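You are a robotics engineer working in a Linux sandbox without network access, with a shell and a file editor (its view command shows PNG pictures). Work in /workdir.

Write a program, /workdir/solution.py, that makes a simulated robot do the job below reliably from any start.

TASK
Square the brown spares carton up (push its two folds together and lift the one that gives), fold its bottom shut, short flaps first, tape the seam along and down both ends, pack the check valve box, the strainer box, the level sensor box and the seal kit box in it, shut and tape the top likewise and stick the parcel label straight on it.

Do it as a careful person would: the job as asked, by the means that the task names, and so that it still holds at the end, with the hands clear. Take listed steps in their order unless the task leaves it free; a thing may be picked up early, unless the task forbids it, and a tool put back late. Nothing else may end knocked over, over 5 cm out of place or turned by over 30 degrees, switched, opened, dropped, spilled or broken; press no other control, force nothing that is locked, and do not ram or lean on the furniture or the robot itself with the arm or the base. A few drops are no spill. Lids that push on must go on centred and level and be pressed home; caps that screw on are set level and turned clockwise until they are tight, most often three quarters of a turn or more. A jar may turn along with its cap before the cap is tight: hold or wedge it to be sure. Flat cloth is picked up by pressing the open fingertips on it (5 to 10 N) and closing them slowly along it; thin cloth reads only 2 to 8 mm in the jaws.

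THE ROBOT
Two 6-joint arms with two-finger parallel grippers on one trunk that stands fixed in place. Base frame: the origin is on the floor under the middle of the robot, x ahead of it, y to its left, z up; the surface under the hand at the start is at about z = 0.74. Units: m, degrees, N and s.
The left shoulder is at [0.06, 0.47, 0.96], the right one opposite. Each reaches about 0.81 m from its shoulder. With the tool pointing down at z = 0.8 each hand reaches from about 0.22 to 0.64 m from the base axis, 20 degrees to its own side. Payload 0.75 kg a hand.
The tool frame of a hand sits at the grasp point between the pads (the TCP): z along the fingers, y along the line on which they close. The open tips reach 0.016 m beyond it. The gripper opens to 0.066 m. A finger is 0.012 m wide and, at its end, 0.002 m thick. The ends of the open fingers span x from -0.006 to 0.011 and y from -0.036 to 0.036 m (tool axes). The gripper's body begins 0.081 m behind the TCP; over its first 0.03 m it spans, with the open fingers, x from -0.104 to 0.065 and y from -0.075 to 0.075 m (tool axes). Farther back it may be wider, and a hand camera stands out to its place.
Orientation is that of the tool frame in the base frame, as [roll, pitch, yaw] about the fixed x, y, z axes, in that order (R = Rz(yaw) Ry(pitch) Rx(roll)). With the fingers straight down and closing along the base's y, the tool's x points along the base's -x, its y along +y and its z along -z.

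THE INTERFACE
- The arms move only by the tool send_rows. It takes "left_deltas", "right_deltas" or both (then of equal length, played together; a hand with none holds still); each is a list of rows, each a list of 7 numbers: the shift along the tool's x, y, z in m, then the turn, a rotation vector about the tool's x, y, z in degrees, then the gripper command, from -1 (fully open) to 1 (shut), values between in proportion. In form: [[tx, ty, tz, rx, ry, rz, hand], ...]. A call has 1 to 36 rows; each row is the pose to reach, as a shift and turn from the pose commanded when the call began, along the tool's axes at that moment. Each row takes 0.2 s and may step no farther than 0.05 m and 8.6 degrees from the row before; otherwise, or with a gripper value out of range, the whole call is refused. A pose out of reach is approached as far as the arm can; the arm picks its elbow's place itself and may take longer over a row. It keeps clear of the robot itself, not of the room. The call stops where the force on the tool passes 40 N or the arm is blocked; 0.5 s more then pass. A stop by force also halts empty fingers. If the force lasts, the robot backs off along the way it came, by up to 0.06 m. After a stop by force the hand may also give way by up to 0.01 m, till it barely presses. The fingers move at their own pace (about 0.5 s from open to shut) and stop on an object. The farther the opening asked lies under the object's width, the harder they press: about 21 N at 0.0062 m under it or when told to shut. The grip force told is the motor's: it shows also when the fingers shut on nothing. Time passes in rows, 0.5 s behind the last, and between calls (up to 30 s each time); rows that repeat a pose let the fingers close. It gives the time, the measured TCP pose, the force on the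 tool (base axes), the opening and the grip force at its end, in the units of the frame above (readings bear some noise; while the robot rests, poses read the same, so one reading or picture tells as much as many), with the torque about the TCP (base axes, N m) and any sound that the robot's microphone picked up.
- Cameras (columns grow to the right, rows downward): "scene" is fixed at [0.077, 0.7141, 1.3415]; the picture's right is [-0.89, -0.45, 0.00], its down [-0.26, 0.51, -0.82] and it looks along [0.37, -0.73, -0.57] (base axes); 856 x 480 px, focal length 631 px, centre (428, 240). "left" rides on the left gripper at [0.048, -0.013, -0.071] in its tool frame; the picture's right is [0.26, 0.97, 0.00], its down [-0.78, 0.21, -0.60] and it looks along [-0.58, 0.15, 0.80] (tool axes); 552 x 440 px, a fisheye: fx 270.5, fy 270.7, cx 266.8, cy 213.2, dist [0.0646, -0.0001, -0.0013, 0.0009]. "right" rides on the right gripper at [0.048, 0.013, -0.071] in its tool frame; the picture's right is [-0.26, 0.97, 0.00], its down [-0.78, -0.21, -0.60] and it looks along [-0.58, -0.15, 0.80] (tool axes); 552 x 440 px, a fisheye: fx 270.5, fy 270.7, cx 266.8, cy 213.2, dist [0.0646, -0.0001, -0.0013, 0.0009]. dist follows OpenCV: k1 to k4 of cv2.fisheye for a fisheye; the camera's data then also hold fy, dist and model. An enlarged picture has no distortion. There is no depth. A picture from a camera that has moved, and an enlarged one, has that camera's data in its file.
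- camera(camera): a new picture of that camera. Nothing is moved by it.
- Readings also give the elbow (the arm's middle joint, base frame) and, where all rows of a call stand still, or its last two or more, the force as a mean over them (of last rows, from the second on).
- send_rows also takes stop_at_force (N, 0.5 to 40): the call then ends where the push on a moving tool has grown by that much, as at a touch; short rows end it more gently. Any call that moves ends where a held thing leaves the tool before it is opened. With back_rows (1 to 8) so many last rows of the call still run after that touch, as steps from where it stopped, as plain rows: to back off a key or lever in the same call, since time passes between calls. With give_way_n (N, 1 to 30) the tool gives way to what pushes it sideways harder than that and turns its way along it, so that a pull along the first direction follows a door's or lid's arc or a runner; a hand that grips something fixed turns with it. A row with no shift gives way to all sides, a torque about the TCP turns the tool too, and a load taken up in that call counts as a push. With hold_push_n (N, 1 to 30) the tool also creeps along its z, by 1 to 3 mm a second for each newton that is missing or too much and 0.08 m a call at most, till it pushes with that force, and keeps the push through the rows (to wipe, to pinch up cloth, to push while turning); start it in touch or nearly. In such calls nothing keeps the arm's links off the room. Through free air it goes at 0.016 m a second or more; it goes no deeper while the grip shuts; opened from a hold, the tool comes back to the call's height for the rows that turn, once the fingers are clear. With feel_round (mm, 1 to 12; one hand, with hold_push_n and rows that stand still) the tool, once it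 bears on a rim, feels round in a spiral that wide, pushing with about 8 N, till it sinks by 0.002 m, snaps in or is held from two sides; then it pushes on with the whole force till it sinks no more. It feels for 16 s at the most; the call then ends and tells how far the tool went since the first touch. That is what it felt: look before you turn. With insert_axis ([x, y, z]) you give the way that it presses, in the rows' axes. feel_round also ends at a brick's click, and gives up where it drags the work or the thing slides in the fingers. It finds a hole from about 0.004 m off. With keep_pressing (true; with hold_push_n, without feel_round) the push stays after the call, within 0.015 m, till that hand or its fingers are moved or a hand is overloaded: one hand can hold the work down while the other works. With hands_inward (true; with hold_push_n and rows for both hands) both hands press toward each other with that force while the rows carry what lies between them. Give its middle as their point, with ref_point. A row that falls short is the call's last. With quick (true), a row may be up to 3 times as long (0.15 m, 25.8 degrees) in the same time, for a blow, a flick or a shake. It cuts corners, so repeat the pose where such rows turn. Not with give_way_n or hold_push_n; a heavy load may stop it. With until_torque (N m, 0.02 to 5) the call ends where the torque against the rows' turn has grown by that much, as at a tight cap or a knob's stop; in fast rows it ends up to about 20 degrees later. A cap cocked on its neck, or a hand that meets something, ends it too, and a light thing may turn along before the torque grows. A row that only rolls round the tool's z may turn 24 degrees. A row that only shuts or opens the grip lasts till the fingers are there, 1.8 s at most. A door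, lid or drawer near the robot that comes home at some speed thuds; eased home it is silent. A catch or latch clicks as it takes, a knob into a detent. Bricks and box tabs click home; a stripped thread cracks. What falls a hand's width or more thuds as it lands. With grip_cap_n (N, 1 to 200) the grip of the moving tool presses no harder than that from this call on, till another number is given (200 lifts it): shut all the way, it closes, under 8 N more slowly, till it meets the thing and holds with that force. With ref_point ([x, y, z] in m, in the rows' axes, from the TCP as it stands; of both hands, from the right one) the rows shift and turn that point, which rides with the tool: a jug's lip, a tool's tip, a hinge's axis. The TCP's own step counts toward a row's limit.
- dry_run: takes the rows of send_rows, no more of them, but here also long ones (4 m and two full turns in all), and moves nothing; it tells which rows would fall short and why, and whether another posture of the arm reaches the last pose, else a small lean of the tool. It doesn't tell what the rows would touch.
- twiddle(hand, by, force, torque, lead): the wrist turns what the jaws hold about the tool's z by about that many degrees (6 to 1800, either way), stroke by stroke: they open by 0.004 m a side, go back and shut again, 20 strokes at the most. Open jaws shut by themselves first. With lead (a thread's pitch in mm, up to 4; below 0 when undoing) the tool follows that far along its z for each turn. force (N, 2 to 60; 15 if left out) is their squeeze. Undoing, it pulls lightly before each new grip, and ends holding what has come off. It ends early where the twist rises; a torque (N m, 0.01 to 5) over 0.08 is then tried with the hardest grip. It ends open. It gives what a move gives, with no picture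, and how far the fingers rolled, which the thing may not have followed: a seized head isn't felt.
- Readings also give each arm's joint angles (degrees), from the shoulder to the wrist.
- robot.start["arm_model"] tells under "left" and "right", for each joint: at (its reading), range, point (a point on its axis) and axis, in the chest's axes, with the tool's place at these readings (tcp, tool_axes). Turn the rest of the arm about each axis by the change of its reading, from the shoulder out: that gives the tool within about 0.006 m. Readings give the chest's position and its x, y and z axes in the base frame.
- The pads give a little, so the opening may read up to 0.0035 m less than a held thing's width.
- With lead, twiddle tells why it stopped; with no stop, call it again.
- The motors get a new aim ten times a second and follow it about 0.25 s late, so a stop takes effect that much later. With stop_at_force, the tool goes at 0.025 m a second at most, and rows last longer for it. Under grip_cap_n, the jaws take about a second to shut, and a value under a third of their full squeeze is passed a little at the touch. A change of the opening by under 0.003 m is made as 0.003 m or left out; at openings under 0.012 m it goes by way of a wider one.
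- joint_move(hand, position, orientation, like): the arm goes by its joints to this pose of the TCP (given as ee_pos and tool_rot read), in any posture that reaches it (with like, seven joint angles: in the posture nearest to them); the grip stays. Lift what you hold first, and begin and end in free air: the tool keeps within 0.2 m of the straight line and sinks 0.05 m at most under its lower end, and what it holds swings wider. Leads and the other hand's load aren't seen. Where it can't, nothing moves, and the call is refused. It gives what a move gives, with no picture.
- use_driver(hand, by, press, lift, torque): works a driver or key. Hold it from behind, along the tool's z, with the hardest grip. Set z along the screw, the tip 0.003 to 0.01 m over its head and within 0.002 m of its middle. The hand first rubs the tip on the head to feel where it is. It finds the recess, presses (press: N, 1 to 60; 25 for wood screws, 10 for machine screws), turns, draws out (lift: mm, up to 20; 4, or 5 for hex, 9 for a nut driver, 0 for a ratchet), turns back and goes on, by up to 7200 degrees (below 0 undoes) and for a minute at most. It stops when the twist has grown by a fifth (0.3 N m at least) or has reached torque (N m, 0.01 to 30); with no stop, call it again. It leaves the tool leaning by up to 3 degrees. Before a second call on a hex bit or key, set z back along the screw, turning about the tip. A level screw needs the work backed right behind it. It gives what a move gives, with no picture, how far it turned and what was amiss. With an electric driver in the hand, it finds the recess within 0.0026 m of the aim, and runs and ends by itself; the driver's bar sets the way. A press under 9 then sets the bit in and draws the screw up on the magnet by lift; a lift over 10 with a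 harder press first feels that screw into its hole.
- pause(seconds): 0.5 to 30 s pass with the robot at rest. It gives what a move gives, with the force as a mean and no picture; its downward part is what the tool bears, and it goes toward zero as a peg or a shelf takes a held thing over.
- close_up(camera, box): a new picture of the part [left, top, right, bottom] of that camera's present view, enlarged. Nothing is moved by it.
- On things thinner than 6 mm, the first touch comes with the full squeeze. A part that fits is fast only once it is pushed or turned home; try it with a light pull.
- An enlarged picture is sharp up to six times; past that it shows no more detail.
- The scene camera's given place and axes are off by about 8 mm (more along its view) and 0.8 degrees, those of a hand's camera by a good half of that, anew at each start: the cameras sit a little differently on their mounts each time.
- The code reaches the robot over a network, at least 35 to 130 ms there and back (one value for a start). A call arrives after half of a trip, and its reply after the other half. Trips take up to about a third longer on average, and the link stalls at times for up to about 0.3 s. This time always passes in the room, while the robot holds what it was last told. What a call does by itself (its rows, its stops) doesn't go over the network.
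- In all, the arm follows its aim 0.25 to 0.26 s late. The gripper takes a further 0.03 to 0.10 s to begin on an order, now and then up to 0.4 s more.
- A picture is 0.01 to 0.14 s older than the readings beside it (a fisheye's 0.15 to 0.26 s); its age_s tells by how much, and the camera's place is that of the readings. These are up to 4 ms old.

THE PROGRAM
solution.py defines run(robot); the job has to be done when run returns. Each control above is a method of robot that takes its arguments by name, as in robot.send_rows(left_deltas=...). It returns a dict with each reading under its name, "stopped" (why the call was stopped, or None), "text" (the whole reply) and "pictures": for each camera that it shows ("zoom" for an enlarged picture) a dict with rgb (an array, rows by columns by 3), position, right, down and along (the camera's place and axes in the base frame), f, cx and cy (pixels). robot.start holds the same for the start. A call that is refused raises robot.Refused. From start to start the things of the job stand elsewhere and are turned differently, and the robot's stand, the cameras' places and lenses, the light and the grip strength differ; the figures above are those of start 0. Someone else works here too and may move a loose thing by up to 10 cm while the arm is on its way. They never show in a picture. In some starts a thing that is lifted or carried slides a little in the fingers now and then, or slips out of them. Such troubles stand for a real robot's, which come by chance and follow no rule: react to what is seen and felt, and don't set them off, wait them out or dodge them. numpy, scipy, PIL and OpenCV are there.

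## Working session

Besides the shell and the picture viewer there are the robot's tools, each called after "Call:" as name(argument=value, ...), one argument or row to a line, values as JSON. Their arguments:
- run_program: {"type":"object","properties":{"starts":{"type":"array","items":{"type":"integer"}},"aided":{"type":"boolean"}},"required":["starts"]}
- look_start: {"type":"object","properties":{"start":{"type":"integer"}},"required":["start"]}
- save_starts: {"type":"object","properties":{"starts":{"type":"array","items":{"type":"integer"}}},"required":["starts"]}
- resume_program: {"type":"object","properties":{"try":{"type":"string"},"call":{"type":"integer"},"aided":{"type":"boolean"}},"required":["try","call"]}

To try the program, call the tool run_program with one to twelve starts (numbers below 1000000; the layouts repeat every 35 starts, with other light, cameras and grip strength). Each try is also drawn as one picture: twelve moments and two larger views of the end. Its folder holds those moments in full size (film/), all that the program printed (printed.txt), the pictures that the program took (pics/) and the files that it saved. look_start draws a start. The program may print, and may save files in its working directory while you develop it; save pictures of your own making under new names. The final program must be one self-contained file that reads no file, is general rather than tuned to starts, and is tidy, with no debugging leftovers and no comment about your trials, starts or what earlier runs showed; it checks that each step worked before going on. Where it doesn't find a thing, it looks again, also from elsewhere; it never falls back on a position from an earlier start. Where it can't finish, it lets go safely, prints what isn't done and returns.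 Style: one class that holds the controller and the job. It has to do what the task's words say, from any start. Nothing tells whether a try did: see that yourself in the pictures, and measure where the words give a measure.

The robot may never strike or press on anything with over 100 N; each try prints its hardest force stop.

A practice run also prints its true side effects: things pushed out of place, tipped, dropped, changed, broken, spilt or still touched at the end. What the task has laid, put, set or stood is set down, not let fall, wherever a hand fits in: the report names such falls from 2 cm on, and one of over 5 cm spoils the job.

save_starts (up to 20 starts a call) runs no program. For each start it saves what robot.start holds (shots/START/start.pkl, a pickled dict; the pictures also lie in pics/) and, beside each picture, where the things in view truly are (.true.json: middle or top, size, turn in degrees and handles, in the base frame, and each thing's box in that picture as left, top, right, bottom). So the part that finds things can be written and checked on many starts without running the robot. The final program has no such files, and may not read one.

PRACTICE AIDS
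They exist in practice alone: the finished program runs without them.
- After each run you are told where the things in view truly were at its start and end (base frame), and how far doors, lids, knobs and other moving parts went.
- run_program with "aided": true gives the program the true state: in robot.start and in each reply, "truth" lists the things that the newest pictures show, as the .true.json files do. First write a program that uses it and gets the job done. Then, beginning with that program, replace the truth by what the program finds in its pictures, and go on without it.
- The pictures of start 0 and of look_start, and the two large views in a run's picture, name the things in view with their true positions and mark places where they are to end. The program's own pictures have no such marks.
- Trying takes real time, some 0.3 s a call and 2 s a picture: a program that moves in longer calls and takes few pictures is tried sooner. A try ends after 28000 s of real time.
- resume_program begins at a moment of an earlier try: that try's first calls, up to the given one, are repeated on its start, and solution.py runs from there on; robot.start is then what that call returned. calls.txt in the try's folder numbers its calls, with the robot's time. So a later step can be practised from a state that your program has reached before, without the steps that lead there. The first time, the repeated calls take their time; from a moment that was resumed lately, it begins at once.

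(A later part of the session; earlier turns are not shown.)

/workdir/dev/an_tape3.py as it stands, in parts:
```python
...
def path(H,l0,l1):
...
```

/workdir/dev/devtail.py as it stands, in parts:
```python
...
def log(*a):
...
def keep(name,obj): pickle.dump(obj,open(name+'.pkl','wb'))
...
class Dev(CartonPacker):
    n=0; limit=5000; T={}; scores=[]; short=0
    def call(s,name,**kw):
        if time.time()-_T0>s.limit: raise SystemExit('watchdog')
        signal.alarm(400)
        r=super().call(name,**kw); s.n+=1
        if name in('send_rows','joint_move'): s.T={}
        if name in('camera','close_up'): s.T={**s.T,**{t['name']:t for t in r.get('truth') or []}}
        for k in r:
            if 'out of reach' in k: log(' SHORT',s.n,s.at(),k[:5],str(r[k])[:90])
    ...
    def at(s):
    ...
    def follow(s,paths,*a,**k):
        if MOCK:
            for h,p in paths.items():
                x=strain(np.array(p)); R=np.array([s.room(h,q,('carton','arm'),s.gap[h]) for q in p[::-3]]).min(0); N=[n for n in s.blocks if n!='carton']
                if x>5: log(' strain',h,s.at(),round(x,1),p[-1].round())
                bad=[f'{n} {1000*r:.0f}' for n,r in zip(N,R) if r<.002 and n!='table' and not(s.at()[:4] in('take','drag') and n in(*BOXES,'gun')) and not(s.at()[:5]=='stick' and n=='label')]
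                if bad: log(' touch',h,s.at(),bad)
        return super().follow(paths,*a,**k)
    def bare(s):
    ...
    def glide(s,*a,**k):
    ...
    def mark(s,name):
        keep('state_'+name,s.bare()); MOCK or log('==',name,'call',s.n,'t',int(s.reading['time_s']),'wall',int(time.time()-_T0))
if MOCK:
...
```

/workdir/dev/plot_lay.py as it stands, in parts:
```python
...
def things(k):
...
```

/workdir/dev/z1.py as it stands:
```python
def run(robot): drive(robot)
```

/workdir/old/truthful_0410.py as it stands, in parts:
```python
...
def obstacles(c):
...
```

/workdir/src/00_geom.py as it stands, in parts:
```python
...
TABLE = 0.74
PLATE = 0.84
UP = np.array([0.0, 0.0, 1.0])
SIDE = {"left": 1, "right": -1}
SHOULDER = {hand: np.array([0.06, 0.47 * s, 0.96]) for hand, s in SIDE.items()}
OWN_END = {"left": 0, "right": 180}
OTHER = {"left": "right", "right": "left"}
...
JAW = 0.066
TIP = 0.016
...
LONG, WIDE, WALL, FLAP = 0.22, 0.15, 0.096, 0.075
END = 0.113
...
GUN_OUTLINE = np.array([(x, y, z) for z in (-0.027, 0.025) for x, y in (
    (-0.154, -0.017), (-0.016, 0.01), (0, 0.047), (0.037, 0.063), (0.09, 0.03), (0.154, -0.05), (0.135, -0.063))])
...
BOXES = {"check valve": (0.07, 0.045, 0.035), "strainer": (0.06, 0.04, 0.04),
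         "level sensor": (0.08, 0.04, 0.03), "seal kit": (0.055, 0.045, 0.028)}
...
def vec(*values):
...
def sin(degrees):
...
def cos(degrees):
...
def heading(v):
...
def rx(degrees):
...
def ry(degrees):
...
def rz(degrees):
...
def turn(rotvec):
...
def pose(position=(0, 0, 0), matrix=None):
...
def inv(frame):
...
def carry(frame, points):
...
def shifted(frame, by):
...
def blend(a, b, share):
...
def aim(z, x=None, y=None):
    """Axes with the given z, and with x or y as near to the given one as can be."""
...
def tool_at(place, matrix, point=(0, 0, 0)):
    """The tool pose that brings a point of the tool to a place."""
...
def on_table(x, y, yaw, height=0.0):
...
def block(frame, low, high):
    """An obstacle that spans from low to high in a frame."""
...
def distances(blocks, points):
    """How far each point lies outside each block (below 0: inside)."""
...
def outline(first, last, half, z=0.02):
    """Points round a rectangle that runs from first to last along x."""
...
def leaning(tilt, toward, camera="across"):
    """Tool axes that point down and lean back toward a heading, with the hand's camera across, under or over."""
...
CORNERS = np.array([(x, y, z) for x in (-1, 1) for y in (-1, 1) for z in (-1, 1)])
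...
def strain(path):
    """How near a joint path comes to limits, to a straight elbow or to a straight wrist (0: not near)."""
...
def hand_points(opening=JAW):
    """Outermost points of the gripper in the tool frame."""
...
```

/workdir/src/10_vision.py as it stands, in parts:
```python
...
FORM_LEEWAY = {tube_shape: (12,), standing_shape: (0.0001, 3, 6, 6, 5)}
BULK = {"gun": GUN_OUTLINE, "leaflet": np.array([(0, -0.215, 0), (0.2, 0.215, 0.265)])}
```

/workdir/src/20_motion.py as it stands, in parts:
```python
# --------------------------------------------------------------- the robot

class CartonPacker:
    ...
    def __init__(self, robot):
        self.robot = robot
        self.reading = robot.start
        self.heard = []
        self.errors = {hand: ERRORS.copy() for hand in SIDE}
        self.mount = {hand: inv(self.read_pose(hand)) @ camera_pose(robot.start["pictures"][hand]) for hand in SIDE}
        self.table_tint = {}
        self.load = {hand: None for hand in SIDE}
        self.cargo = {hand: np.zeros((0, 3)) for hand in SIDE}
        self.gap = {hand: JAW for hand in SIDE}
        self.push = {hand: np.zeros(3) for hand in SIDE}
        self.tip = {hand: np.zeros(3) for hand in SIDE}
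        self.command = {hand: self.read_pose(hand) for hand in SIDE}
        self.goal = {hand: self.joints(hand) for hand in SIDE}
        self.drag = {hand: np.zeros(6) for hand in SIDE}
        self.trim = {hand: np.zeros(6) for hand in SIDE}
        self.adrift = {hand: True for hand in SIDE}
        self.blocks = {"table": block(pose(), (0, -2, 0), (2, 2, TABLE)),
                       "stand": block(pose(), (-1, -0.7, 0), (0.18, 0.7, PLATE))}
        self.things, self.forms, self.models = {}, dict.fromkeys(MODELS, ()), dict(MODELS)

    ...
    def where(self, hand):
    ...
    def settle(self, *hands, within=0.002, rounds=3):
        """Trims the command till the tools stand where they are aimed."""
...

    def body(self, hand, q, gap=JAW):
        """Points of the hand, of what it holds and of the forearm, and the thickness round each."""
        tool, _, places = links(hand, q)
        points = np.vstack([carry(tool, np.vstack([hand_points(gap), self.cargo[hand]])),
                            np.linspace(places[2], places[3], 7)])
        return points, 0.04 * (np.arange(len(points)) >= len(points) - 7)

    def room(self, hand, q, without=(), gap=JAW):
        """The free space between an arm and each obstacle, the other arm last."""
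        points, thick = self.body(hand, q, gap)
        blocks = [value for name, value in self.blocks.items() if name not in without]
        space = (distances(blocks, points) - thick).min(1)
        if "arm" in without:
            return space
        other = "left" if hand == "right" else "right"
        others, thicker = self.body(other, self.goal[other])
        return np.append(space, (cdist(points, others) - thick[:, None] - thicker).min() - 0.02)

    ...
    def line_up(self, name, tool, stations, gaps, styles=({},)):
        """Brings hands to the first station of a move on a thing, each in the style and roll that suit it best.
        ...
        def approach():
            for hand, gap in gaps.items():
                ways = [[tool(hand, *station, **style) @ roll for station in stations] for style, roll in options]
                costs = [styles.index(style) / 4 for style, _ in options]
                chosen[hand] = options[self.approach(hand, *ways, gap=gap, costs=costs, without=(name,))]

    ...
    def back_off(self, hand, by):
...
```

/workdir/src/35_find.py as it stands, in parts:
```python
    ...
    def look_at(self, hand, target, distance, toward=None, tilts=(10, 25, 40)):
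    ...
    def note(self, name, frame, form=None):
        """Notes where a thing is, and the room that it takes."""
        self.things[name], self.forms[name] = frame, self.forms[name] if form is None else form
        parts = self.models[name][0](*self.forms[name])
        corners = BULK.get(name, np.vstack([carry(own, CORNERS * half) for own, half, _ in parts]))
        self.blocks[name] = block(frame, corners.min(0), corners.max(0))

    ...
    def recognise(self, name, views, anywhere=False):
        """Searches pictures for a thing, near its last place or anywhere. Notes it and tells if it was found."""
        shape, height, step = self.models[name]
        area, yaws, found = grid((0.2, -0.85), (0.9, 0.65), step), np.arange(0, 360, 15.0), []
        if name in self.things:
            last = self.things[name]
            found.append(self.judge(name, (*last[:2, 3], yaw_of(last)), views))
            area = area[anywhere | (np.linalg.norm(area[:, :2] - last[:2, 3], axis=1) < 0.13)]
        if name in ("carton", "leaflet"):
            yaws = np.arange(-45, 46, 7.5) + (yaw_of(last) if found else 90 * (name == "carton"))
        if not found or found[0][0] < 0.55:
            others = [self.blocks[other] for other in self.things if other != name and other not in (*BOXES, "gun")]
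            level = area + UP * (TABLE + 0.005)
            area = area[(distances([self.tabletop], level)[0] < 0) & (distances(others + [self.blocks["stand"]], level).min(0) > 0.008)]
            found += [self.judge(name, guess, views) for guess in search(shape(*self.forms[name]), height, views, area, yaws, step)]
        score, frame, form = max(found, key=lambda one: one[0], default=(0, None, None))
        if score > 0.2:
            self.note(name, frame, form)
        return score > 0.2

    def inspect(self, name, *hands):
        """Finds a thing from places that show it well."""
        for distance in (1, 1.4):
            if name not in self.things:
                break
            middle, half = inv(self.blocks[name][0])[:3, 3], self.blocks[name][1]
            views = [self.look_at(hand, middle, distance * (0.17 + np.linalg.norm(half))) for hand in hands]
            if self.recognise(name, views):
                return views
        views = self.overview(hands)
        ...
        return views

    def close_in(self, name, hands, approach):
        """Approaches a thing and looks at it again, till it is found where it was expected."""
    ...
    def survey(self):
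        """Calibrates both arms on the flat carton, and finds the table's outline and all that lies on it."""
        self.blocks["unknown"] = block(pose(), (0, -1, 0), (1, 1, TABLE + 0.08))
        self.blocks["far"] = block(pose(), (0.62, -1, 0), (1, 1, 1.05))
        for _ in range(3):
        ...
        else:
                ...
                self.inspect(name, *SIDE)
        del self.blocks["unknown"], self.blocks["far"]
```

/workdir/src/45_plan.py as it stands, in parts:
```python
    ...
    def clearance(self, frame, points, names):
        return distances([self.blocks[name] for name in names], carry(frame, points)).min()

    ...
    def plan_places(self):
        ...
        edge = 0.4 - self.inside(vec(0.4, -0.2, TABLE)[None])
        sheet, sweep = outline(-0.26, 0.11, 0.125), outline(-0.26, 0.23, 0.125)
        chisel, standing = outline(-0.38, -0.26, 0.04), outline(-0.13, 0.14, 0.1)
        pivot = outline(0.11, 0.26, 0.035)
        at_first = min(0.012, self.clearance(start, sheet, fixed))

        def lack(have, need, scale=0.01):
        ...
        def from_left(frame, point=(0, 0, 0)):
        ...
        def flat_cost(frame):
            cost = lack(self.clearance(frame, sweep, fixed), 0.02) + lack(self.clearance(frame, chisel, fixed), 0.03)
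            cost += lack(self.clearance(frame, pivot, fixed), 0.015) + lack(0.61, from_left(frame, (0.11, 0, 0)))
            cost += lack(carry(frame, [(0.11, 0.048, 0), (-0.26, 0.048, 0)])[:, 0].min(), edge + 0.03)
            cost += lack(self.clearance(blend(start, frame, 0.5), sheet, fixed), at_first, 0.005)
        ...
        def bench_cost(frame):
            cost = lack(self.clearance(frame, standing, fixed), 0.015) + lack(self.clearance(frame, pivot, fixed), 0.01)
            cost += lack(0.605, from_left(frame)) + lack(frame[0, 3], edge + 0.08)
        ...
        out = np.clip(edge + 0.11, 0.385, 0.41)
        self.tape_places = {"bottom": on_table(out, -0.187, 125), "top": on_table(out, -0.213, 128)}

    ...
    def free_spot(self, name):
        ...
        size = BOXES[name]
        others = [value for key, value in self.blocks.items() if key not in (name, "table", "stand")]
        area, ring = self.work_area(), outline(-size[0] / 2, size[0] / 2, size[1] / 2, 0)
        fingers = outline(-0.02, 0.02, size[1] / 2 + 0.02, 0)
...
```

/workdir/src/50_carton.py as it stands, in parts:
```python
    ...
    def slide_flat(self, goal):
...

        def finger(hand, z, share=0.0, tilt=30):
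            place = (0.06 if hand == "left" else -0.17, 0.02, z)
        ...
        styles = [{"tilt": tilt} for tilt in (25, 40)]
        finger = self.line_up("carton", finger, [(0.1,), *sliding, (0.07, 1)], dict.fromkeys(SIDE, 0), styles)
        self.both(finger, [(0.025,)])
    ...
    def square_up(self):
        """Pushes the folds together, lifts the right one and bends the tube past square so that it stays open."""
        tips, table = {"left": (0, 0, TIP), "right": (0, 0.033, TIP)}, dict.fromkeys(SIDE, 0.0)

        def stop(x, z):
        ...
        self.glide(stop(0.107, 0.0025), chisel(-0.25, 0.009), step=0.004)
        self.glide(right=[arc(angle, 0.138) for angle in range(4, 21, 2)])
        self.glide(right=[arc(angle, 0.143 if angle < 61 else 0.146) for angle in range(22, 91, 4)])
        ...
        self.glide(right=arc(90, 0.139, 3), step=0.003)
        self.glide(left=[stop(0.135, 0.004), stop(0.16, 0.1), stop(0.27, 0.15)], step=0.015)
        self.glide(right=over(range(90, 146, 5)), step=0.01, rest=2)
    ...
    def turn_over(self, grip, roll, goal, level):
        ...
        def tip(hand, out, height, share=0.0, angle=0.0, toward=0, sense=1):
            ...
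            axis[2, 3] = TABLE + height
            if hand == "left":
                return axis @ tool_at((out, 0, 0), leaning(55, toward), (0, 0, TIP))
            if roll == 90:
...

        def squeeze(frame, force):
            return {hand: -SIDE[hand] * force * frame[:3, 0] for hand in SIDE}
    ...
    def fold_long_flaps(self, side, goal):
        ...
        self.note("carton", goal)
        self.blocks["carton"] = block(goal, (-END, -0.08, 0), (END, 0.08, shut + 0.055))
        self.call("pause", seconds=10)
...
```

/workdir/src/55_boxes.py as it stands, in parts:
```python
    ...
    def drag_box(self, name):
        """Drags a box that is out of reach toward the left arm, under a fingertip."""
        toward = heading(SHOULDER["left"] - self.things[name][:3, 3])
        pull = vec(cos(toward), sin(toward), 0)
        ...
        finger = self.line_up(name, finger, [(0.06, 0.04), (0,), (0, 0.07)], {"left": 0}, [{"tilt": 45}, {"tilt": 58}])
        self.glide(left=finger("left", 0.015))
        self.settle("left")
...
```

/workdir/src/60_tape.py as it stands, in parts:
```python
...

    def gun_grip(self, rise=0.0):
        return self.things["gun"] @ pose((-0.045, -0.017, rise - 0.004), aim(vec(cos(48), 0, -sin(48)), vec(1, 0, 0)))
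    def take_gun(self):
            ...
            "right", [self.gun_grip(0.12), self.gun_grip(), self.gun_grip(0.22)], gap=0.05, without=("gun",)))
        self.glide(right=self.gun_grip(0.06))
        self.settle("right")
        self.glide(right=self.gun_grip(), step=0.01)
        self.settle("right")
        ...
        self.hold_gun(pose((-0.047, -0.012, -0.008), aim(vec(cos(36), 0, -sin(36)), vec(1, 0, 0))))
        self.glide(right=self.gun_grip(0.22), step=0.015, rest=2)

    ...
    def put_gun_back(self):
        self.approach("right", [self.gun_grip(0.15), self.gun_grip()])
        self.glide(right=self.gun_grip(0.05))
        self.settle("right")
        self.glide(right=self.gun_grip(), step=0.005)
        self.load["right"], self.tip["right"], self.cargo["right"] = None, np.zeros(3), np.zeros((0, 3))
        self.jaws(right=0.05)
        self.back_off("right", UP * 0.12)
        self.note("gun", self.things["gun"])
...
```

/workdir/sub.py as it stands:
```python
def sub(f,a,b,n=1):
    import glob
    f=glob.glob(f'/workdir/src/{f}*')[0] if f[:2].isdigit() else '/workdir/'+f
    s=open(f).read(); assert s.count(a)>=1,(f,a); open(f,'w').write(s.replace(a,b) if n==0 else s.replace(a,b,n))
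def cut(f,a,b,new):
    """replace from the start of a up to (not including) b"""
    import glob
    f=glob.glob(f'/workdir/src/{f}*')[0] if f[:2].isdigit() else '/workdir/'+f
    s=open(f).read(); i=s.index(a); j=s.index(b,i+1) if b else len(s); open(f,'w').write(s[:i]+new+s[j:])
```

```bash
cd /workdir && cat > tmp/e1.py <<'EOF'
from sub import *
sub('20','''        self.blocks = {"table": block(pose(), (0, -2, 0), (2, 2, TABLE)),
                       "stand": block(pose(), (-1, -0.7, 0), (0.18, 0.7, PLATE))}''','''        self.blocks = {"table": [block(pose(), (0, -2, 0), (2, 2, TABLE))],
                       "stand": [block(pose(), (-1, -0.7, 0), (0.18, 0.7, PLATE))]}''')
sub('20','''    def body(self, hand, q, gap=JAW):''','''    def obstacles(self, without=()):
        return [one for name, some in self.blocks.items() if name not in without for one in some]

    def body(self, hand, q, gap=JAW):''')
sub('20','''        blocks = [value for name, value in self.blocks.items() if name not in without]
        space = (distances(blocks, points) - thick).min(1)
        if "arm" in without:
            return space
        other = "left" if hand == "right" else "right"
        others, thicker = self.body(other, self.goal[other])
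''','''        space = (distances(self.obstacles(without), points) - thick).min(1)
        others, thicker = self.body(OTHER[hand], self.goal[OTHER[hand]])
''')
sub('20','''        blocks = [value for name, value in self.blocks.items() if name not in without]
        bodies = [self.body(hand, q, gap) for q in path[::-3]]''','''        blocks, bodies = self.obstacles(without), [self.body(hand, q, gap) for q in path[::-3]]''')
sub('35','''        corners = BULK.get(name, np.vstack([carry(own, CORNERS * half) for own, half, _ in parts]))
        self.blocks[name] = block(frame, corners.min(0), corners.max(0))''','''        corners = np.vstack([carry(own, CORNERS * half) for own, half, _ in parts])
        self.blocks[name] = [block(frame @ own, low, high)
                             for own, low, high in BULK.get(name, [(pose(), corners.min(0), corners.max(0))])]''')
sub('35','''            others = [self.blocks[other] for other in self.things if other != name and other not in (*BOXES, "gun")]
            level = area + UP * (TABLE + 0.005)
            area = area[(distances([self.tabletop], level)[0] < 0) & (distances(others + [self.blocks["stand"]], level).min(0) > 0.008)]''','''            others, level = self.obstacles((name, *BOXES, "gun", "table", "unknown", "far")), area + UP * (TABLE + 0.005)
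            area = area[(distances([self.tabletop], level)[0] < 0) & (distances(others, level).min(0) > 0.008)]''')
sub('35','''            middle, half = inv(self.blocks[name][0])[:3, 3], self.blocks[name][1]
            views = [self.look_at(hand, middle, distance * (0.17 + np.linalg.norm(half))) for hand in hands]''','''            corners = np.vstack([carry(inv(frame), CORNERS * half) for frame, half in self.blocks[name]])
            radius = np.linalg.norm(corners - corners.mean(0), axis=1).max()
            views = [self.look_at(hand, corners.mean(0), distance * (0.17 + radius)) for hand in hands]''')
sub('35','''        self.blocks["unknown"] = block(pose(), (0, -1, 0), (1, 1, TABLE + 0.08))
        self.blocks["far"] = block(pose(), (0.62, -1, 0), (1, 1, 1.05))''','''        self.blocks["unknown"] = [block(pose(), (0, -1, 0), (1, 1, TABLE + 0.08)), block(pose(), (0.62, -1, 0), (1, 1, 1.05))]''')
sub('35','del self.blocks["unknown"], self.blocks["far"]','del self.blocks["unknown"]')
sub('35','"table", "unknown", "far"','"table", "unknown"')
sub('10','''BULK = {"gun": GUN_OUTLINE, "leaflet": np.array([(0, -0.215, 0), (0.2, 0.215, 0.265)])}''','''
# The room that things take, where that is not the block round their shape.
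BULK = {"gun": [(pose(), (-0.016, -0.045, -0.029), (0.09, 0.063, 0.029)),
                (pose(), (-0.154, -0.028, -0.017), (-0.016, -0.006, 0.017)),
                (pose(), (0.09, -0.063, -0.029), (0.154, 0, 0.029))],
        "label": [(pose(), (-0.084, -0.059, -0.075), (0.022, 0.059, 0)), (pose(), (0, -0.038, -0.004), (0.057, 0.038, 0.002))],
        "leaflet": [(pose(matrix=ry(-63)), (0, -0.215, -0.05), (0.3, 0.215, 0.002))]}''')
sub('50','''self.blocks["carton"] = block(goal, (-END, -0.08, 0), (END, 0.08, shut + 0.055))''','''self.blocks["carton"] = [block(goal, (-END, -0.08, 0), (END, 0.08, shut + 0.055))]''')
sub('45','''        return distances([self.blocks[name] for name in names], carry(frame, points)).min()''','''        return distances([one for name in names for one in self.blocks[name]], carry(frame, points)).min()''')
sub('45','''        others = [value for key, value in self.blocks.items() if key not in (name, "table", "stand")]
''','''        others = self.obstacles((name, "table", "stand"))
''')

# key poses
sub('00','''# --------------------------------------------------------------- the robot
''','''# ---------------------------------------- the hands' poses at the carton

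CHISEL = {"left": (0, 0, TIP), "right": (0, -JAW / 2, TIP)}


def chisel(hand, x, z, tilt=41):
    """A fingertip at a fold of the lying carton: the left jaws are shut, of the open right ones the lower is used."""
    return tool_at((x, 0, z), leaning(tilt, OWN_END[hand]) @ rz(OWN_END[hand]), CHISEL[hand])


def spindle(hand, out, roll, angle=0.0, toward=0, sense=1):
    """Fingertips on an end wall, for a roll about x: the shut left ones are a pivot, the open right ones turn."""
    if hand == "left":
        return tool_at((out, 0, 0), leaning(55, toward), (0, 0, TIP))
    if roll == 90:
        return tool_at((-out, 0, 0), rx(angle) @ leaning(90, 180) @ rz(180), (0, 0, TIP))
    return tool_at((-out, 0, 0), rx(sense * angle) @ leaning(90 - 14 * cos(angle), 180, "over"), (0, 0, TIP))


def sweep(hand, tools):
    """Points of the hand in all of these poses, with the left jaws shut and the right ones open."""
    return np.vstack([carry(tool, hand_points(JAW * (hand == "right"))) for tool in tools])


# --------------------------------------------------------------- the robot
''')
cut('45','''        sheet, sweep = outline''','''        at_first =''','''        sheet, tube, standing = outline(-0.26, 0.11, 0.125), outline(-0.26, 0.11, 0.125), outline(-0.115, 0.115, 0.09)
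        squaring = np.vstack([
            sweep("left", [chisel("left", x, z) for x, z in ((0.11, 0), (0.135, 0), (0.16, 0.1), (0.27, 0.15))]),
            sweep("right", [chisel("right", x, 0) for x in (-0.25, -0.285)]),
            *(sweep(hand, [pose((0, 0.032, 0.1)) @ spindle(hand, out, 90) for out in (END, 0.15)]) for hand in SIDE),
            outline(0.11, 0.24, 0.125, 0.1), outline(0.11, 0.17, 0.125, 0.05)])
        turning = np.vstack([sweep(hand, [pose((0, y, z)) @ spindle(hand, out, roll, roll) for out in (END, 0.15)
                                          for y, z, roll in ((-0.025, 0.163, 90), (0, 0.062, 180))]) for hand in SIDE])
''')
sub('45','''        sheet, tube, standing = outline(-0.26, 0.11, 0.125), outline(-0.26, 0.11, 0.125), outline(-0.115, 0.115, 0.09)''','''        sheet, standing = outline(-0.26, 0.11, 0.125, 0.01), outline(-0.115, 0.115, 0.09)''')
sub('45','''            cost = lack(self.clearance(frame, sweep, fixed), 0.02) + lack(self.clearance(frame, chisel, fixed), 0.03)
            cost += lack(self.clearance(frame, pivot, fixed), 0.015) + lack(0.61, from_left(frame, (0.11, 0, 0)))
''','''            cost = lack(self.clearance(frame, sheet, fixed), 0.02) + lack(self.clearance(frame, squaring, fixed), 0.02)
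            cost += lack(0.61, from_left(frame, (0.11, 0, 0)))
''')
sub('45','''lack(self.clearance(frame, standing, fixed), 0.015) + lack(self.clearance(frame, pivot, fixed), 0.01)''','''lack(self.clearance(frame, standing, fixed), 0.02) + lack(self.clearance(frame, turning, fixed), 0.02)''')
sub('45','on_table(out, -0.213, 128)','on_table(out, -0.22, 130)')

cut('50','''        def finger(hand, z, share=0.0, tilt=30):''','''        finger = self.line_up("carton", finger''','''        def finger(hand, z, share=0.0, tilt=30, swing=0):
            place = (0.085 if hand == "left" else -0.17, 0.03, z)
            axes = leaning(tilt, OWN_END[hand] + SIDE[hand] * swing)
            return blend(self.carton, goal, share) @ tool_at(place, axes, (0, 0, TIP))

        sliding = [(0.009, share) for share in np.linspace(0, 1, 5)]
        styles = [{"tilt": tilt, "swing": swing} for tilt in (25, 40, 52) for swing in (0, 35)]
''')
cut('50','''        tips, table = {"left"''','''        self.glide(right=[arc(angle, 0.138)''','''        table = dict.fromkeys(SIDE, 0.0)

        def left(x, z):
            return self.carton @ chisel("left", x, table["left"] + z)

        def right(x, z, tilt=41):
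            return self.carton @ chisel("right", x, table["right"] + z, tilt)

        def arc(angle, reach, tilt=41):
            return right(-LONG / 2 - reach * cos(angle), 0.0035 + reach * sin(angle), tilt)

        def over(angles):
            return [shifted(arc(angle, WIDE, 3), -UP * 0.011 * min(1, (150 - angle) / 40)) for angle in angles]

        def approach():
            self.approach("left", [left(0.135, 0.12), left(0.107, 0), left(0.27, 0.15)], gap=0)
            self.approach("right", [right(-0.285, 0.12), *(arc(angle, WIDE) for angle in (0, 45, 90)), *over((90, 145))], gap=JAW)

        self.close_in("carton", SIDE, approach)
        self.glide(left(0.13, 0.02), right(-0.28, 0.02))
        self.settle(*SIDE)
        self.glide(left(0.13, -0.004), right(-0.28, -0.004), step=0.003, rest=2, pushes=dict.fromkeys(SIDE, -UP * 2))
        table = {hand: carry(inv(self.carton) @ self.where(hand), CHISEL[hand])[2] - 0.001 for hand in SIDE}
        self.glide(left(0.13, 0.02), right(-0.28, 0.02), step=0.006, pushes=dict.fromkeys(SIDE, np.zeros(3)))
        self.glide(left(0.122, 0.0025), right(-0.272, 0.009), step=0.006)
        self.settle(*SIDE, within=0.001)
        self.glide(left(0.107, 0.0025), right(-0.25, 0.009), step=0.004)
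''')
sub('50','left=[stop(0.135, 0.004), stop(0.16, 0.1), stop(0.27, 0.15)]','left=[left(0.135, 0.004), left(0.16, 0.1), left(0.27, 0.15)]')
cut('50','''            if hand == "left":
                return axis @ tool_at((out, 0, 0), leaning(55''','''        def squeeze''','''            return axis @ spindle(hand, out, roll, angle, toward, sense)

''')

# gun
cut('60','''    def gun_grip(self, rise=0.0):''','''        self.glide(right=self.gun_grip(0.06))''','''    def gun_grip(self, rise=0.0, pitch=None):
        """The hand's pose at the lying gun's handle, or over it."""
        pitch = pitch or self.gun_pitch
        place = (-0.045 + max(0, rise - 0.06) / 3, -0.017, rise - 0.004)
        return self.things["gun"] @ pose(place, aim(vec(cos(pitch), 0, -sin(pitch)), vec(1, 0, 0)))

    def take_gun(self):
        pitches = (48, 56, 64)

        def approach():
            ways = [[self.gun_grip(rise, pitch) for rise in (0.12, 0.06, 0, 0.06, 0.2)] for pitch in pitches]
            return pitches[self.approach("right", *ways, gap=0.05, costs=(0, 1, 2), without=("gun",))]

        self.gun_pitch = self.close_in("gun", ["right"], approach)
''')
sub('60','self.glide(right=self.gun_grip(0.22), step=0.015, rest=2)','self.glide(right=[self.gun_grip(0.06), self.gun_grip(0.2)], step=0.015, rest=2)')
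sub('60','[self.gun_grip(0.15), self.gun_grip()]','[self.gun_grip(rise) for rise in (0.17, 0.06, 0)]')
sub('60','self.glide(right=self.gun_grip(0.05))\n        self.settle("right")\n        self.glide(right=self.gun_grip(), step=0.005)','self.glide(right=self.gun_grip(0.06))\n        self.settle("right")\n        self.glide(right=self.gun_grip(), step=0.005)')
sub('60','self.back_off("right", UP * 0.12)','self.glide(right=[self.gun_grip(0.06), self.gun_grip(0.12)], step=0.012)')

cut('55','''        toward = heading(SHOULDER["left"] - self.things[name][:3, 3])''','''        self.glide(left=finger("left", 0.015))''','''        size, others = BOXES[name], self.obstacles((name, "table"))
        toward = heading(SHOULDER["left"] - self.things[name][:3, 3])
        ring = carry(self.things[name], outline(-size[0] / 2, size[0] / 2, size[1] / 2, 0))

        def cost(swing):
            way = [ring + rz(toward + swing)[:, 0] * far for far in (0.02, 0.045, 0.07)]
            return max(0, 0.012 - distances(others, np.vstack(way)).min()) / 0.005 - cos(swing)

        pull = rz(toward + min(range(-70, 71, 10), key=cost))[:, 0]

        def finger(hand, rise, far=0.0, tilt=55, swing=0):
            box = self.things[name]
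            spot = carry(box, (0.012 * np.sign(box[:3, 0] @ pull), 0, size[2] / 2))
            return tool_at(spot + UP * rise + pull * far, leaning(tilt, toward + swing), (0, 0, TIP))

        styles = [{"tilt": tilt, "swing": swing} for swing in (0, -25, 25) for tilt in (45, 58, 33)]
        finger = self.line_up(name, finger, [(0.07, 0.03), (0,), (0, 0.07)], {"left": 0}, styles)
''')
sub('20','costs = [styles.index(style) / 4 for','costs = [styles.index(style) / 6 for')
EOF
python3 tmp/e1.py && python3 - <<'EOF'
import re
p='/workdir/dev/devtail.py'; s=open(p).read()
old=s[s.index("                x=strain(np.array(p)); R="):s.index("        return super().follow")]
new='''                x=strain(np.array(p)); B=[s.body(h,q,s.gap[h]) for q in p[::-3]]; tag=s.at()
                if x>5: s.seen[f'{h[0]} strain {tag}']=max(round(x),s.seen.get(f'{h[0]} strain {tag}',0))
                for n,b in s.blocks.items():
                    r=min((distances(b,P)-t).min() for P,t in B)
                    if r<.002 and n not in('table','carton') and not(tag[:4] in('take','drag') and n in(*BOXES,'gun')) and not(tag[:5]=='stick' and n=='label'):
                        k=f'{h[0]} {n[:5]} {tag.rstrip("0123456789")}'; s.seen[k]=min(round(1000*r),s.seen.get(k,9))
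'''
s=s.replace(old,new).replace("n=0; limit=5000;","n=0; seen={}; limit=5000;")
s=s.replace("        keep('state_'+name,s.bare()); MOCK or","        if s.seen: log(' ',name,s.seen); s.seen.clear()\n        keep('state_'+name,s.bare()); MOCK or")
open(p,'w').write(s)
EOF
./mk dev/z1.py && export OMP_NUM_THREADS=1 && (timeout 500 python3 dev/mock.py 0 2 4 8 11 18 > tmp/o1.txt & M=1 timeout 500 python3 dev/mock.py 19 21 27 31 33 34 > tmp/o2.txt; wait; cat tmp/o1.txt tmp/o2.txt; cat tmp/mock/log.txt tmp/mock1/log.txt | cut -c1-250)
```

```text
0 ok t=1079
2 FAILED Trouble('the left hand cannot work at [0.531 0.386 0.765]') ['pack1479', 'take_box1405', 'close_in1095', 'approach1402', 'approach891']
4 FAILED Trouble('the left hand cannot work at [ 0.36  -0.027  0.825]') ['make_room1664', 'slide_flat1215', 'line_up908', 'close_in1095', 'approach906', 'approach891']
8 ok t=1061
11 ok t=1071
18 ok t=1077
19 FAILED Trouble('the left hand cannot work at [ 0.382 -0.029  0.825]') ['make_room1664', 'slide_flat1215', 'line_up908', 'close_in1095', 'approach906', 'approach891']
21 FAILED Trouble('the right hand cannot work at [ 0.388 -0.491  0.985]') ['tape1681', 'take_gun1503', 'close_in1095', '<lambda>1503', 'approach891']
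27 ok t=1068
31 ok t=1091
33 FAILED Trouble('the right hand cannot work at [ 0.44  -0.558  0.985]') ['tape1681', 'take_gun1503', 'close_in1095', '<lambda>1503', 'approach891']
34 ok t=1077
START 0
 strain left overview5 7.5 [ 32.  39.  27.   0. 114.  32.]
 strain left varied_v13 6.2 [72. 41. 67. -7. 47. 45.]
 places [(0.31, -0.12, 105), (0.34, -0.09, 86), (0.36, -0.05, 100)] edge 0.19
 touch right square_u23 ['strainer -6']
 touch right square_u25 ['strainer -6']
 touch right square_u26 ['strainer -10']
 touch right square_u27 ['strainer -10']
 touch right square_u28 ['strainer -10']
 touch left fold_lon16 ['stand -1']
 touch left fold_lon17 ['stand -1']
 touch left fold_lon18 ['stand -1']
 touch left fold_lon19 ['stand -4']
 touch right tape_sea54 ['stand -13']
 touch right tape_sea56 ['stand -13']
 touch right tape_sea57 ['stand -12']
 touch right tape_sea57 ['stand -10']
 touch right tape_sea57 ['stand -10']
 touch right tape_sea57 ['stand -10']
 touch right tape_sea58 ['stand -11']
 touch right tape_sea59 ['stand -3']
 touch left stick_la17 ['gun 1']
START 2
 strain left overview5 7.5 [ 32.  39.  27.   0. 114.  32.]
 strain left varied_v13 5.1 [ 75.  11. 102. -15.  35.  54.]
 places [(0.38, -0.16, 112), (0.38, -0.08, 86), (0.36, -0.05, 100)] edge 0.27
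 touch right square_u21 ['seal kit -3']
 touch right square_u22 ['seal kit -3']
 touch right square_u23 ['strainer -18', 'seal kit -8']
 touch right square_u25 ['strainer -13', 'seal kit -8']
 touch right square_u26 ['strainer -10', 'seal kit -9']
 touch right square_u27 ['strainer -10', 'seal kit -7']
 touch right square_u28 ['strainer -10']
START 4
 strain left overview5 7.5 [ 32.  39.  27.   0. 114.  32.]
 strain left varied_v13 5.6 [ 32.  17. 100.  72.  51.  49.]
 places [(0.5, -0.11, 69), (0.38, -0.09, 86), (0.36, -0.05, 100)] edge 0.265
START 8
 strain left overview5 7.5 [ 32.  39.  27.   0. 114.  32.]
 strain left varied_v13 7.5 [ 33.  11. 131.  95.  47. -46.]
 places [(0.45, -0.1, 75), (0.38, -0.09, 93), (0.36, -0.05, 100)] edge 0.22
 touch left fold_lon16 ['stand -1']
 touch left fold_lon17 ['stand -1']
 touch left fold_lon18 ['stand -1']
 touch left fold_lon19 ['stand -4']
 touch right tape_sea54 ['stand -13']
 touch right tape_sea56 ['stand -13']
 touch right tape_sea57 ['stand -12']
 touch right tape_sea57 ['stand -10']
 touch right tape_sea57 ['stand -10']
 touch right tape_sea57 ['stand -10']
 touch right tape_sea58 ['stand -11']
 touch right tape_sea59 ['stand -3']
 touch left stick_la17 ['gun 1']
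START 11
 strain left overview5 7.5 [ 32.  39.  27.   0. 114.  32.]
 strain left varied_v13 5.9 [ 67.  37.  73.  -4.  46. 100.]
 places [(0.36, -0.05, 101), (0.38, -0.09, 93), (0.36, -0.05, 100)] edge 0.27
 touch right square_u21 ['seal kit -3']
 touch right square_u22 ['seal kit -3']
 touch right square_u23 ['strainer -4', 'seal kit -7']
 touch right square_u25 ['strainer -4', 'seal kit -7']
 touch right square_u26 ['strainer -5', 'seal kit -8']
 touch right square_u27 ['strainer -5', 'seal kit -8']
 touch right square_u28 ['strainer -9']
 touch left fold_lon16 ['stand -1']
 touch left fold_lon17 ['stand -1']
 touch left fold_lon18 ['stand -1']
 touch left fold_lon19 ['stand -4']
 touch right tape_sea54 ['stand -13']
 touch right tape_sea56 ['stand -13']
 touch right tape_sea57 ['stand -12']
 touch right tape_sea57 ['stand -10']
 touch right tape_sea57 ['stand -10']
 touch right tape_sea57 ['stand -10']
 touch right tape_sea58 ['stand -11']
 touch right tape_sea59 ['stand -3']
 touch left stick_la17 ['gun 1']
START 18
 strain left overview5 7.5 [ 32.  39.  27.   0. 114.  32.]
 strain left varied_v13 5.9 [ 33.  38.  82.  65.  73. -26.]
 places [(0.33, -0.2, 90), (0.32, -0.14, 100), (0.32, -0.08, 100)] edge 0.22
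 touch right square_u21 ['level sensor -10']
 touch right square_u22 ['level sensor -10']
 touch right square_u23 ['strainer -11', 'level sensor -5']
 touch right square_u25 ['strainer -11', 'level sensor -5']
 touch right square_u26 ['strainer -10', 'level sensor -4']
 touch right square_u27 ['strainer -10', 'level sensor -4']
 touch right square_u28 ['strainer -10', 'level sensor -9']
 touch left fold_lon16 ['stand -1']
 touch left fold_lon17 ['stand -1']
 touch left fold_lon18 ['stand -1']
 touch left fold_lon19 ['stand -4']
 touch right tape_sea54 ['stand -13']
 touch right tape_sea56 ['stand -13']
 touch right tape_sea57 ['stand -12']
 touch right tape_sea57 ['stand -10']
 touch right tape_sea57 ['stand -10']
 touch right tape_sea57 ['stand -10']
 touch right tape_sea58 ['stand -11']
 touch right tape_sea59 ['stand -3']
 touch left stick_la17 ['gun 1']
START 19
 strain left overview5 7.5 [ 32.  39.  27.   0. 114.  32.]
 strain left varied_v13 7.5 [32. 23. 89. 69. 52. 53.]
 places [(0.51, -0.12, 90), (0.41, -0.09, 93), (0.41, -0.02, 100)] edge 0.32
START 21
 strain left overview5 7.5 [ 32.  39.  27.   0. 114.  32.]
 strain left varied_v13 6.1 [41. 33. 74. 45. 49. 78.]
 places [(0.49, -0.06, 89), (0.34, -0.06, 86), (0.36, -0.05, 100)] edge 0.22
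 touch right square_u21 ['seal kit -3']
 touch right square_u22 ['seal kit -3']
 touch right square_u23 ['check valve -18', 'seal kit -6']
 touch right square_u25 ['check valve -13', 'seal kit -6']
 touch right square_u26 ['check valve -10', 'seal kit -10']
 touch right square_u27 ['check valve -10', 'seal kit -10']
 touch right square_u28 ['check valve -10', 'seal kit 0']
START 27
 strain left overview5 7.5 [ 32.  39.  27.   0. 114.  32.]
 strain left varied_v13 5.8 [ 79.  32.  93. -60.  38.  62.]
 places [(0.45, -0.12, 75), (0.36, -0.09, 93), (0.36, -0.05, 100)] edge 0.21
 touch left slide_fl10 ['label -6']
 touch left slide_fl11 ['label -6']
 touch left slide_fl11 ['label -6']
 touch left slide_fl12 ['label -9']
 touch right square_u21 ['level sensor -3']
 touch right square_u22 ['level sensor -3']
 touch left square_u23 ['gun -0']
 touch right square_u23 ['level sensor -7']
 touch left square_u25 ['gun -1']
 touch right square_u25 ['level sensor -7']
 touch left square_u26 ['gun -1']
 touch right square_u26 ['strainer 2', 'level sensor -5']
 touch right square_u27 ['strainer 2', 'level sensor 1']
 touch right square_u28 ['strainer -8']
 touch left square_u33 ['gun -3']
 touch left fold_lon16 ['stand -1']
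 touch left fold_lon17 ['stand -1']
 touch left fold_lon18 ['stand -1']
 touch left fold_lon19 ['stand -4']
 touch right tape_sea54 ['stand -13']
 touch right tape_sea56 ['stand -13']
 touch right tape_sea57 ['stand -12']
 touch right tape_sea57 ['stand -10']
 touch right tape_sea57 ['stand -10']
 touch right tape_sea57 ['stand -10']
 touch right tape_sea58 ['stand -11']
 touch right tape_sea59 ['stand -3']
 touch left stick_la17 ['gun 1']
START 31
 strain left overview5 7.5 [ 32.  39.  27.   0. 114.  32.]
 strain left varied_v13 7.5 [ 75.  14.  97. -14.  36.  54.]
 places [(0.41, -0.18, 90), (0.38, -0.09, 93), (0.36, -0.05, 100)] edge 0.22
 touch right square_u21 ['seal kit -15']
 touch right square_u22 ['seal kit -15']
 touch right square_u23 ['seal kit -16']
 touch right square_u25 ['seal kit -16']
 touch right square_u26 ['seal kit -17']
 touch right square_u27 ['seal kit -17']
 touch right square_u28 ['seal kit -11']
 strain left take_box12 5.2 [   6.   62.   34.   16.  110. -148.]
 touch left fold_lon16 ['stand -1']
 touch left fold_lon17 ['stand -1']
 touch left fold_lon18 ['stand -1']
 touch left fold_lon19 ['stand -4']
 touch right tape_sea54 ['stand -13']
 touch right tape_sea56 ['stand -13']
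 touch right tape_sea57 ['stand -12']
 touch right tape_sea57 ['stand -10']
 touch right tape_sea57 ['stand -10']
 touch right tape_sea57 ['stand -10']
 touch right tape_sea58 ['stand -11']
 touch right tape_sea59 ['stand -3']
 touch left stick_la17 ['gun 1']
START 33
 strain left overview5 7.5 [ 32.  39.  27.   0. 114.  32.]
 strain left varied_v13 6.4 [ 35.  24.  86.  67.  51. 118.]
 places [(0.4, -0.14, 81), (0.33, -0.11, 93), (0.36, -0.05, 100)] edge 0.22
 touch left drag_box11 ['label -19']
 touch left drag_box12 ['label -19']
 touch left drag_box12 ['label -19']
 touch left drag_box13 ['label -19']
 touch left drag_box14 ['label -19']
 touch left drag_box15 ['label -7']
 touch left drag_box10 ['label -0']
 touch left drag_box11 ['label -17']
 touch left drag_box12 ['label -17']
 touch left drag_box12 ['label -17']
 touch left drag_box13 ['label -17']
 touch left drag_box14 ['label -16']
 touch left drag_box15 ['label 1']
 touch left take_box14 ['label -1']
 touch left take_box15 ['label -1']
 touch left take_box16 ['label -8']
 touch left take_box18 ['label -8']
 touch left take_box24 ['label -13']
 touch left move_box9 ['label -12', 'gun -2']
 touch right square_u21 ['check valve -3']
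 touch right square_u22 ['check valve -3']
 touch left square_u23 ['gun 1']
 touch right square_u23 ['check valve -5']
 touch left square_u25 ['gun 1']
 touch right square_u25 ['check valve -5']
 touch left square_u26 ['gun 2']
 touch right square_u26 ['check valve -10']
 touch right square_u27 ['check valve -10']
 touch right square_u28 ['check valve 1']
 touch left square_u33 ['gun -3']
START 34
 strain left overview5 7.5 [ 32.  39.  27.   0. 114.  32.]
 strain left varied_v13 7.5 [ 24.  13. 128.  87.  52. -44.]
 places [(0.47, -0.07, 79), (0.36, -0.03, 93), (0.36, -0.05, 100)] edge 0.27
 touch right square_u21 ['strainer -8']
 touch right square_u22 ['strainer -8']
 touch right square_u23 ['check valve -18', 'strainer -5']
 touch right square_u25 ['check valve -13', 'strainer -5']
 touch right square_u26 ['check valve -10', 'strainer -9']
 touch right square_u27 ['check valve -10', 'strainer -9']
 touch right square_u28 ['check valve -2', 'strainer -6']
 touch left fold_lon16 ['stand -1']
 touch left fold_lon17 ['stand -1']
 touch left fold_lon18 ['stand -1']
 touch left fold_lon19 ['stand -4']
 touch right tape_sea54 ['stand -13']
 touch right tape_sea56 ['stand -13']
 touch right tape_sea57 ['stand -12']
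 touch right tape_sea57 ['stand -10']
 touch right tape_sea57 ['stand -10']
 touch right tape_sea57 ['stand -10']
 touch right tape_sea58 ['stand -11']
 touch right tape_sea59 ['stand -3']
 touch left stick_la17 ['gun 1']Traceback (most recent call last):
  File "/workdir/tmp/e1.py", line 50, in <module>
    sub('00','''# --------------------------------------------------------------- the robot
    ~~~^^^^^^^^^^^^^^^^^^^^^^^^^^^^^^^^^^^^^^^^^^^^^^^^^^^^^^^^^^^^^^^^^^^^^^^^^^^^^^^^^^^^
    ''','''# ---------------------------------------- the hands' poses at the carton
    ^^^^^^^^^^^^^^^^^^^^^^^^^^^^^^^^^^^^^^^^^^^^^^^^^^^^^^^^^^^^^^^^^^^^^^^^^^^^^^^^
    ...<23 lines>...
    # --------------------------------------------------------------- the robot
    ^^^^^^^^^^^^^^^^^^^^^^^^^^^^^^^^^^^^^^^^^^^^^^^^^^^^^^^^^^^^^^^^^^^^^^^^^^^
    ''')
    ^^^^
  File "/workdir/sub.py", line 4, in sub
    s=open(f).read(); assert s.count(a)>=1,(f,a); open(f,'w').write(s.replace(a,b) if n==0 else s.replace(a,b,n))
                             ^^^^^^^^^^^^^
AssertionError: ('/workdir/src/00_geom.py', '# --------------------------------------------------------------- the robot\n')
```

```bash
cd /workdir && set -e && python3 - <<'EOF'
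s=open('tmp/e1.py').read()
s='from sub import *\n'+s[s.index('# key poses'):].replace("sub('00','''# ------------------------------------------------------","sub('20','''# ------------------------------------------------------")
open('tmp/e2.py','w').write(s)
EOF
PYTHONPATH=. python3 tmp/e2.py
python3 - <<'EOF'
p='/workdir/dev/devtail.py'; s=open(p).read()
old=s[s.index("                x=strain(np.array(p)); R="):s.index("        return super().follow")]
new='''                x=strain(np.array(p)); B=[s.body(h,q,s.gap[h]) for q in p[::-3]]; tag=s.at().rstrip("0123456789")
                if x>5 and tag not in('overview','varied_v'): s.seen[f'{h[0]} strain {tag}']=max(round(x),s.seen.get(f'{h[0]} strain {tag}',0))
                for n,b in s.blocks.items():
                    r=min((distances(b,P)-t).min() for P,t in B)
                    if r<.002 and n not in('table','carton') and not(tag[:4] in('take','drag') and n in(*BOXES,'gun')) and not(tag[:5]=='stick' and n=='label'):
                        k=f'{h[0]} {n[:5]} {tag}'; s.seen[k]=min(round(1000*r),s.seen.get(k,9))
'''
s=s.replace(old,new).replace("n=0; limit=5000;","n=0; seen={}; limit=5000;")
s=s.replace("        keep('state_'+name,s.bare()); MOCK or","        if s.seen: log(' ',name,str(s.seen).replace(\"'\",'')); s.seen.clear()\n        keep('state_'+name,s.bare()); MOCK or")
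open(p,'w').write(s)
EOF
cat > mockall <<'EOF'
#!/bin/bash
# ./mockall "0 2 4" "8 11"
cd /workdir; export OMP_NUM_THREADS=1
timeout 550 python3 dev/mock.py $1 > tmp/o1.txt & M=1 timeout 550 python3 dev/mock.py $2 > tmp/o2.txt; wait
cat tmp/o1.txt tmp/o2.txt | cut -c1-220; cat tmp/mock/log.txt tmp/mock1/log.txt | tr '\n' ' ' | sed 's/START/\n/g; s/  */ /g' | cut -c1-500
EOF
chmod +x mockall; ./mk dev/z1.py; ./mockall "0 2 4 8 11 18" "19 21 27 31 33 34"
```

```text
0 FAILED TypeError('<run_path>.CartonPacker.follow() argument after ** must be a mapping, not str') ['make_room1704', 'slide_flat1246', 'both936', 'glide1826', 'glide812', 'follow1807']
2 FAILED TypeError('<run_path>.CartonPacker.follow() argument after ** must be a mapping, not str') ['turn_upright1727', 'turn_over1313', 'both936', 'glide1826', 'glide812', 'follow1807']
4 FAILED Trouble('the left hand cannot reach [ 0.319 -0.004  0.761]') ['make_room1704', 'slide_flat1249', 'both936', 'glide1826', 'glide811']
8 FAILED TypeError('<run_path>.CartonPacker.follow() argument after ** must be a mapping, not str') ['fold_longs1717', 'fold_long_flaps1380', 'both936', 'glide1826', 'glide812', 'follow1807']
11 FAILED TypeError('<run_path>.CartonPacker.follow() argument after ** must be a mapping, not str') ['turn_upright1727', 'turn_over1313', 'both936', 'glide1826', 'glide812', 'follow1807']
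18 FAILED TypeError('<run_path>.CartonPacker.follow() argument after ** must be a mapping, not str') ['square_up1276', 'glide1826', 'glide812', 'follow1807']
19 FAILED TypeError('<run_path>.CartonPacker.follow() argument after ** must be a mapping, not str') ['turn_upright1727', 'turn_over1313', 'both936', 'glide1826', 'glide812', 'follow1807']
21 FAILED TypeError('<run_path>.CartonPacker.follow() argument after ** must be a mapping, not str') ['turn_upright1727', 'turn_over1313', 'both936', 'glide1826', 'glide812', 'follow1807']
27 FAILED TypeError('<run_path>.CartonPacker.follow() argument after ** must be a mapping, not str') ['turn_upright1727', 'turn_over1313', 'both936', 'glide1826', 'glide812', 'follow1807']
31 FAILED TypeError('<run_path>.CartonPacker.follow() argument after ** must be a mapping, not str') ['fold_longs1717', 'fold_long_flaps1380', 'both936', 'glide1826', 'glide812', 'follow1807']
33 FAILED Trouble('the right hand cannot work at [ 0.486 -0.569  0.965]') ['tape1721', 'take_gun1544', 'close_in1119', 'approach1542', 'approach915']
34 FAILED TypeError('<run_path>.CartonPacker.follow() argument after ** must be a mapping, not str') ['turn_upright1727', 'turn_over1313', 'both936', 'glide1826', 'glide812', 'follow1807']

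 0 places [(0.31, -0.12, 105), (0.33, -0.11, 93), (0.36, -0.05, 100)] edge 0.19 
 2 survey {l stand slide_fl: 1} places [(0.38, -0.16, 112), (0.36, -0.09, 93), (0.36, -0.05, 100)] edge 0.27 
 4 survey {r gun turn_ove: -16} places [(0.5, -0.11, 69), (0.36, -0.09, 93), (0.36, -0.05, 100)] edge 0.265 
 8 places [(0.45, -0.1, 75), (0.38, -0.09, 93), (0.36, -0.05, 100)] edge 0.22 
 11 survey {l stand fold_lon: -1} places [(0.36, -0.05, 101), (0.38, -0.09, 93), (0.36, -0.05, 100)] edge 0.27 
 18 survey {r gun turn_ove: -16} places [(0.33, -0.2, 90), (0.3, -0.17, 93), (0.32, -0.08, 100)] edge 0.22 
 19 places [(0.51, -0.12, 90), (0.41, -0.09, 93), (0.41, -0.02, 100)] edge 0.32 
 21 survey {r gun turn_ove: -13} places [(0.49, -0.06, 89), (0.36, -0.08, 86), (0.36, -0.05, 100)] edge 0.22 
 27 survey {r gun turn_ove: -12} places [(0.45, -0.12, 75), (0.33, -0.09, 93), (0.36, -0.05, 100)] edge 0.21 
 31 survey {r gun turn_ove: -27} places [(0.41, -0.18, 90), (0.38, -0.08, 93), (0.36, -0.05, 100)] edge 0.22 leve {l strain take_box: 5} 
 33 survey {l stand fold_lon: -1} places [(0.4, -0.14, 81), (0.32, -0.12, 93), (0.36, -0.05, 100)] edge 0.22 
 34 places [(0.47, -0.07, 79), (0.39, -0.05, 93), (0.36, -0.05, 100)] edge 0.27 
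```

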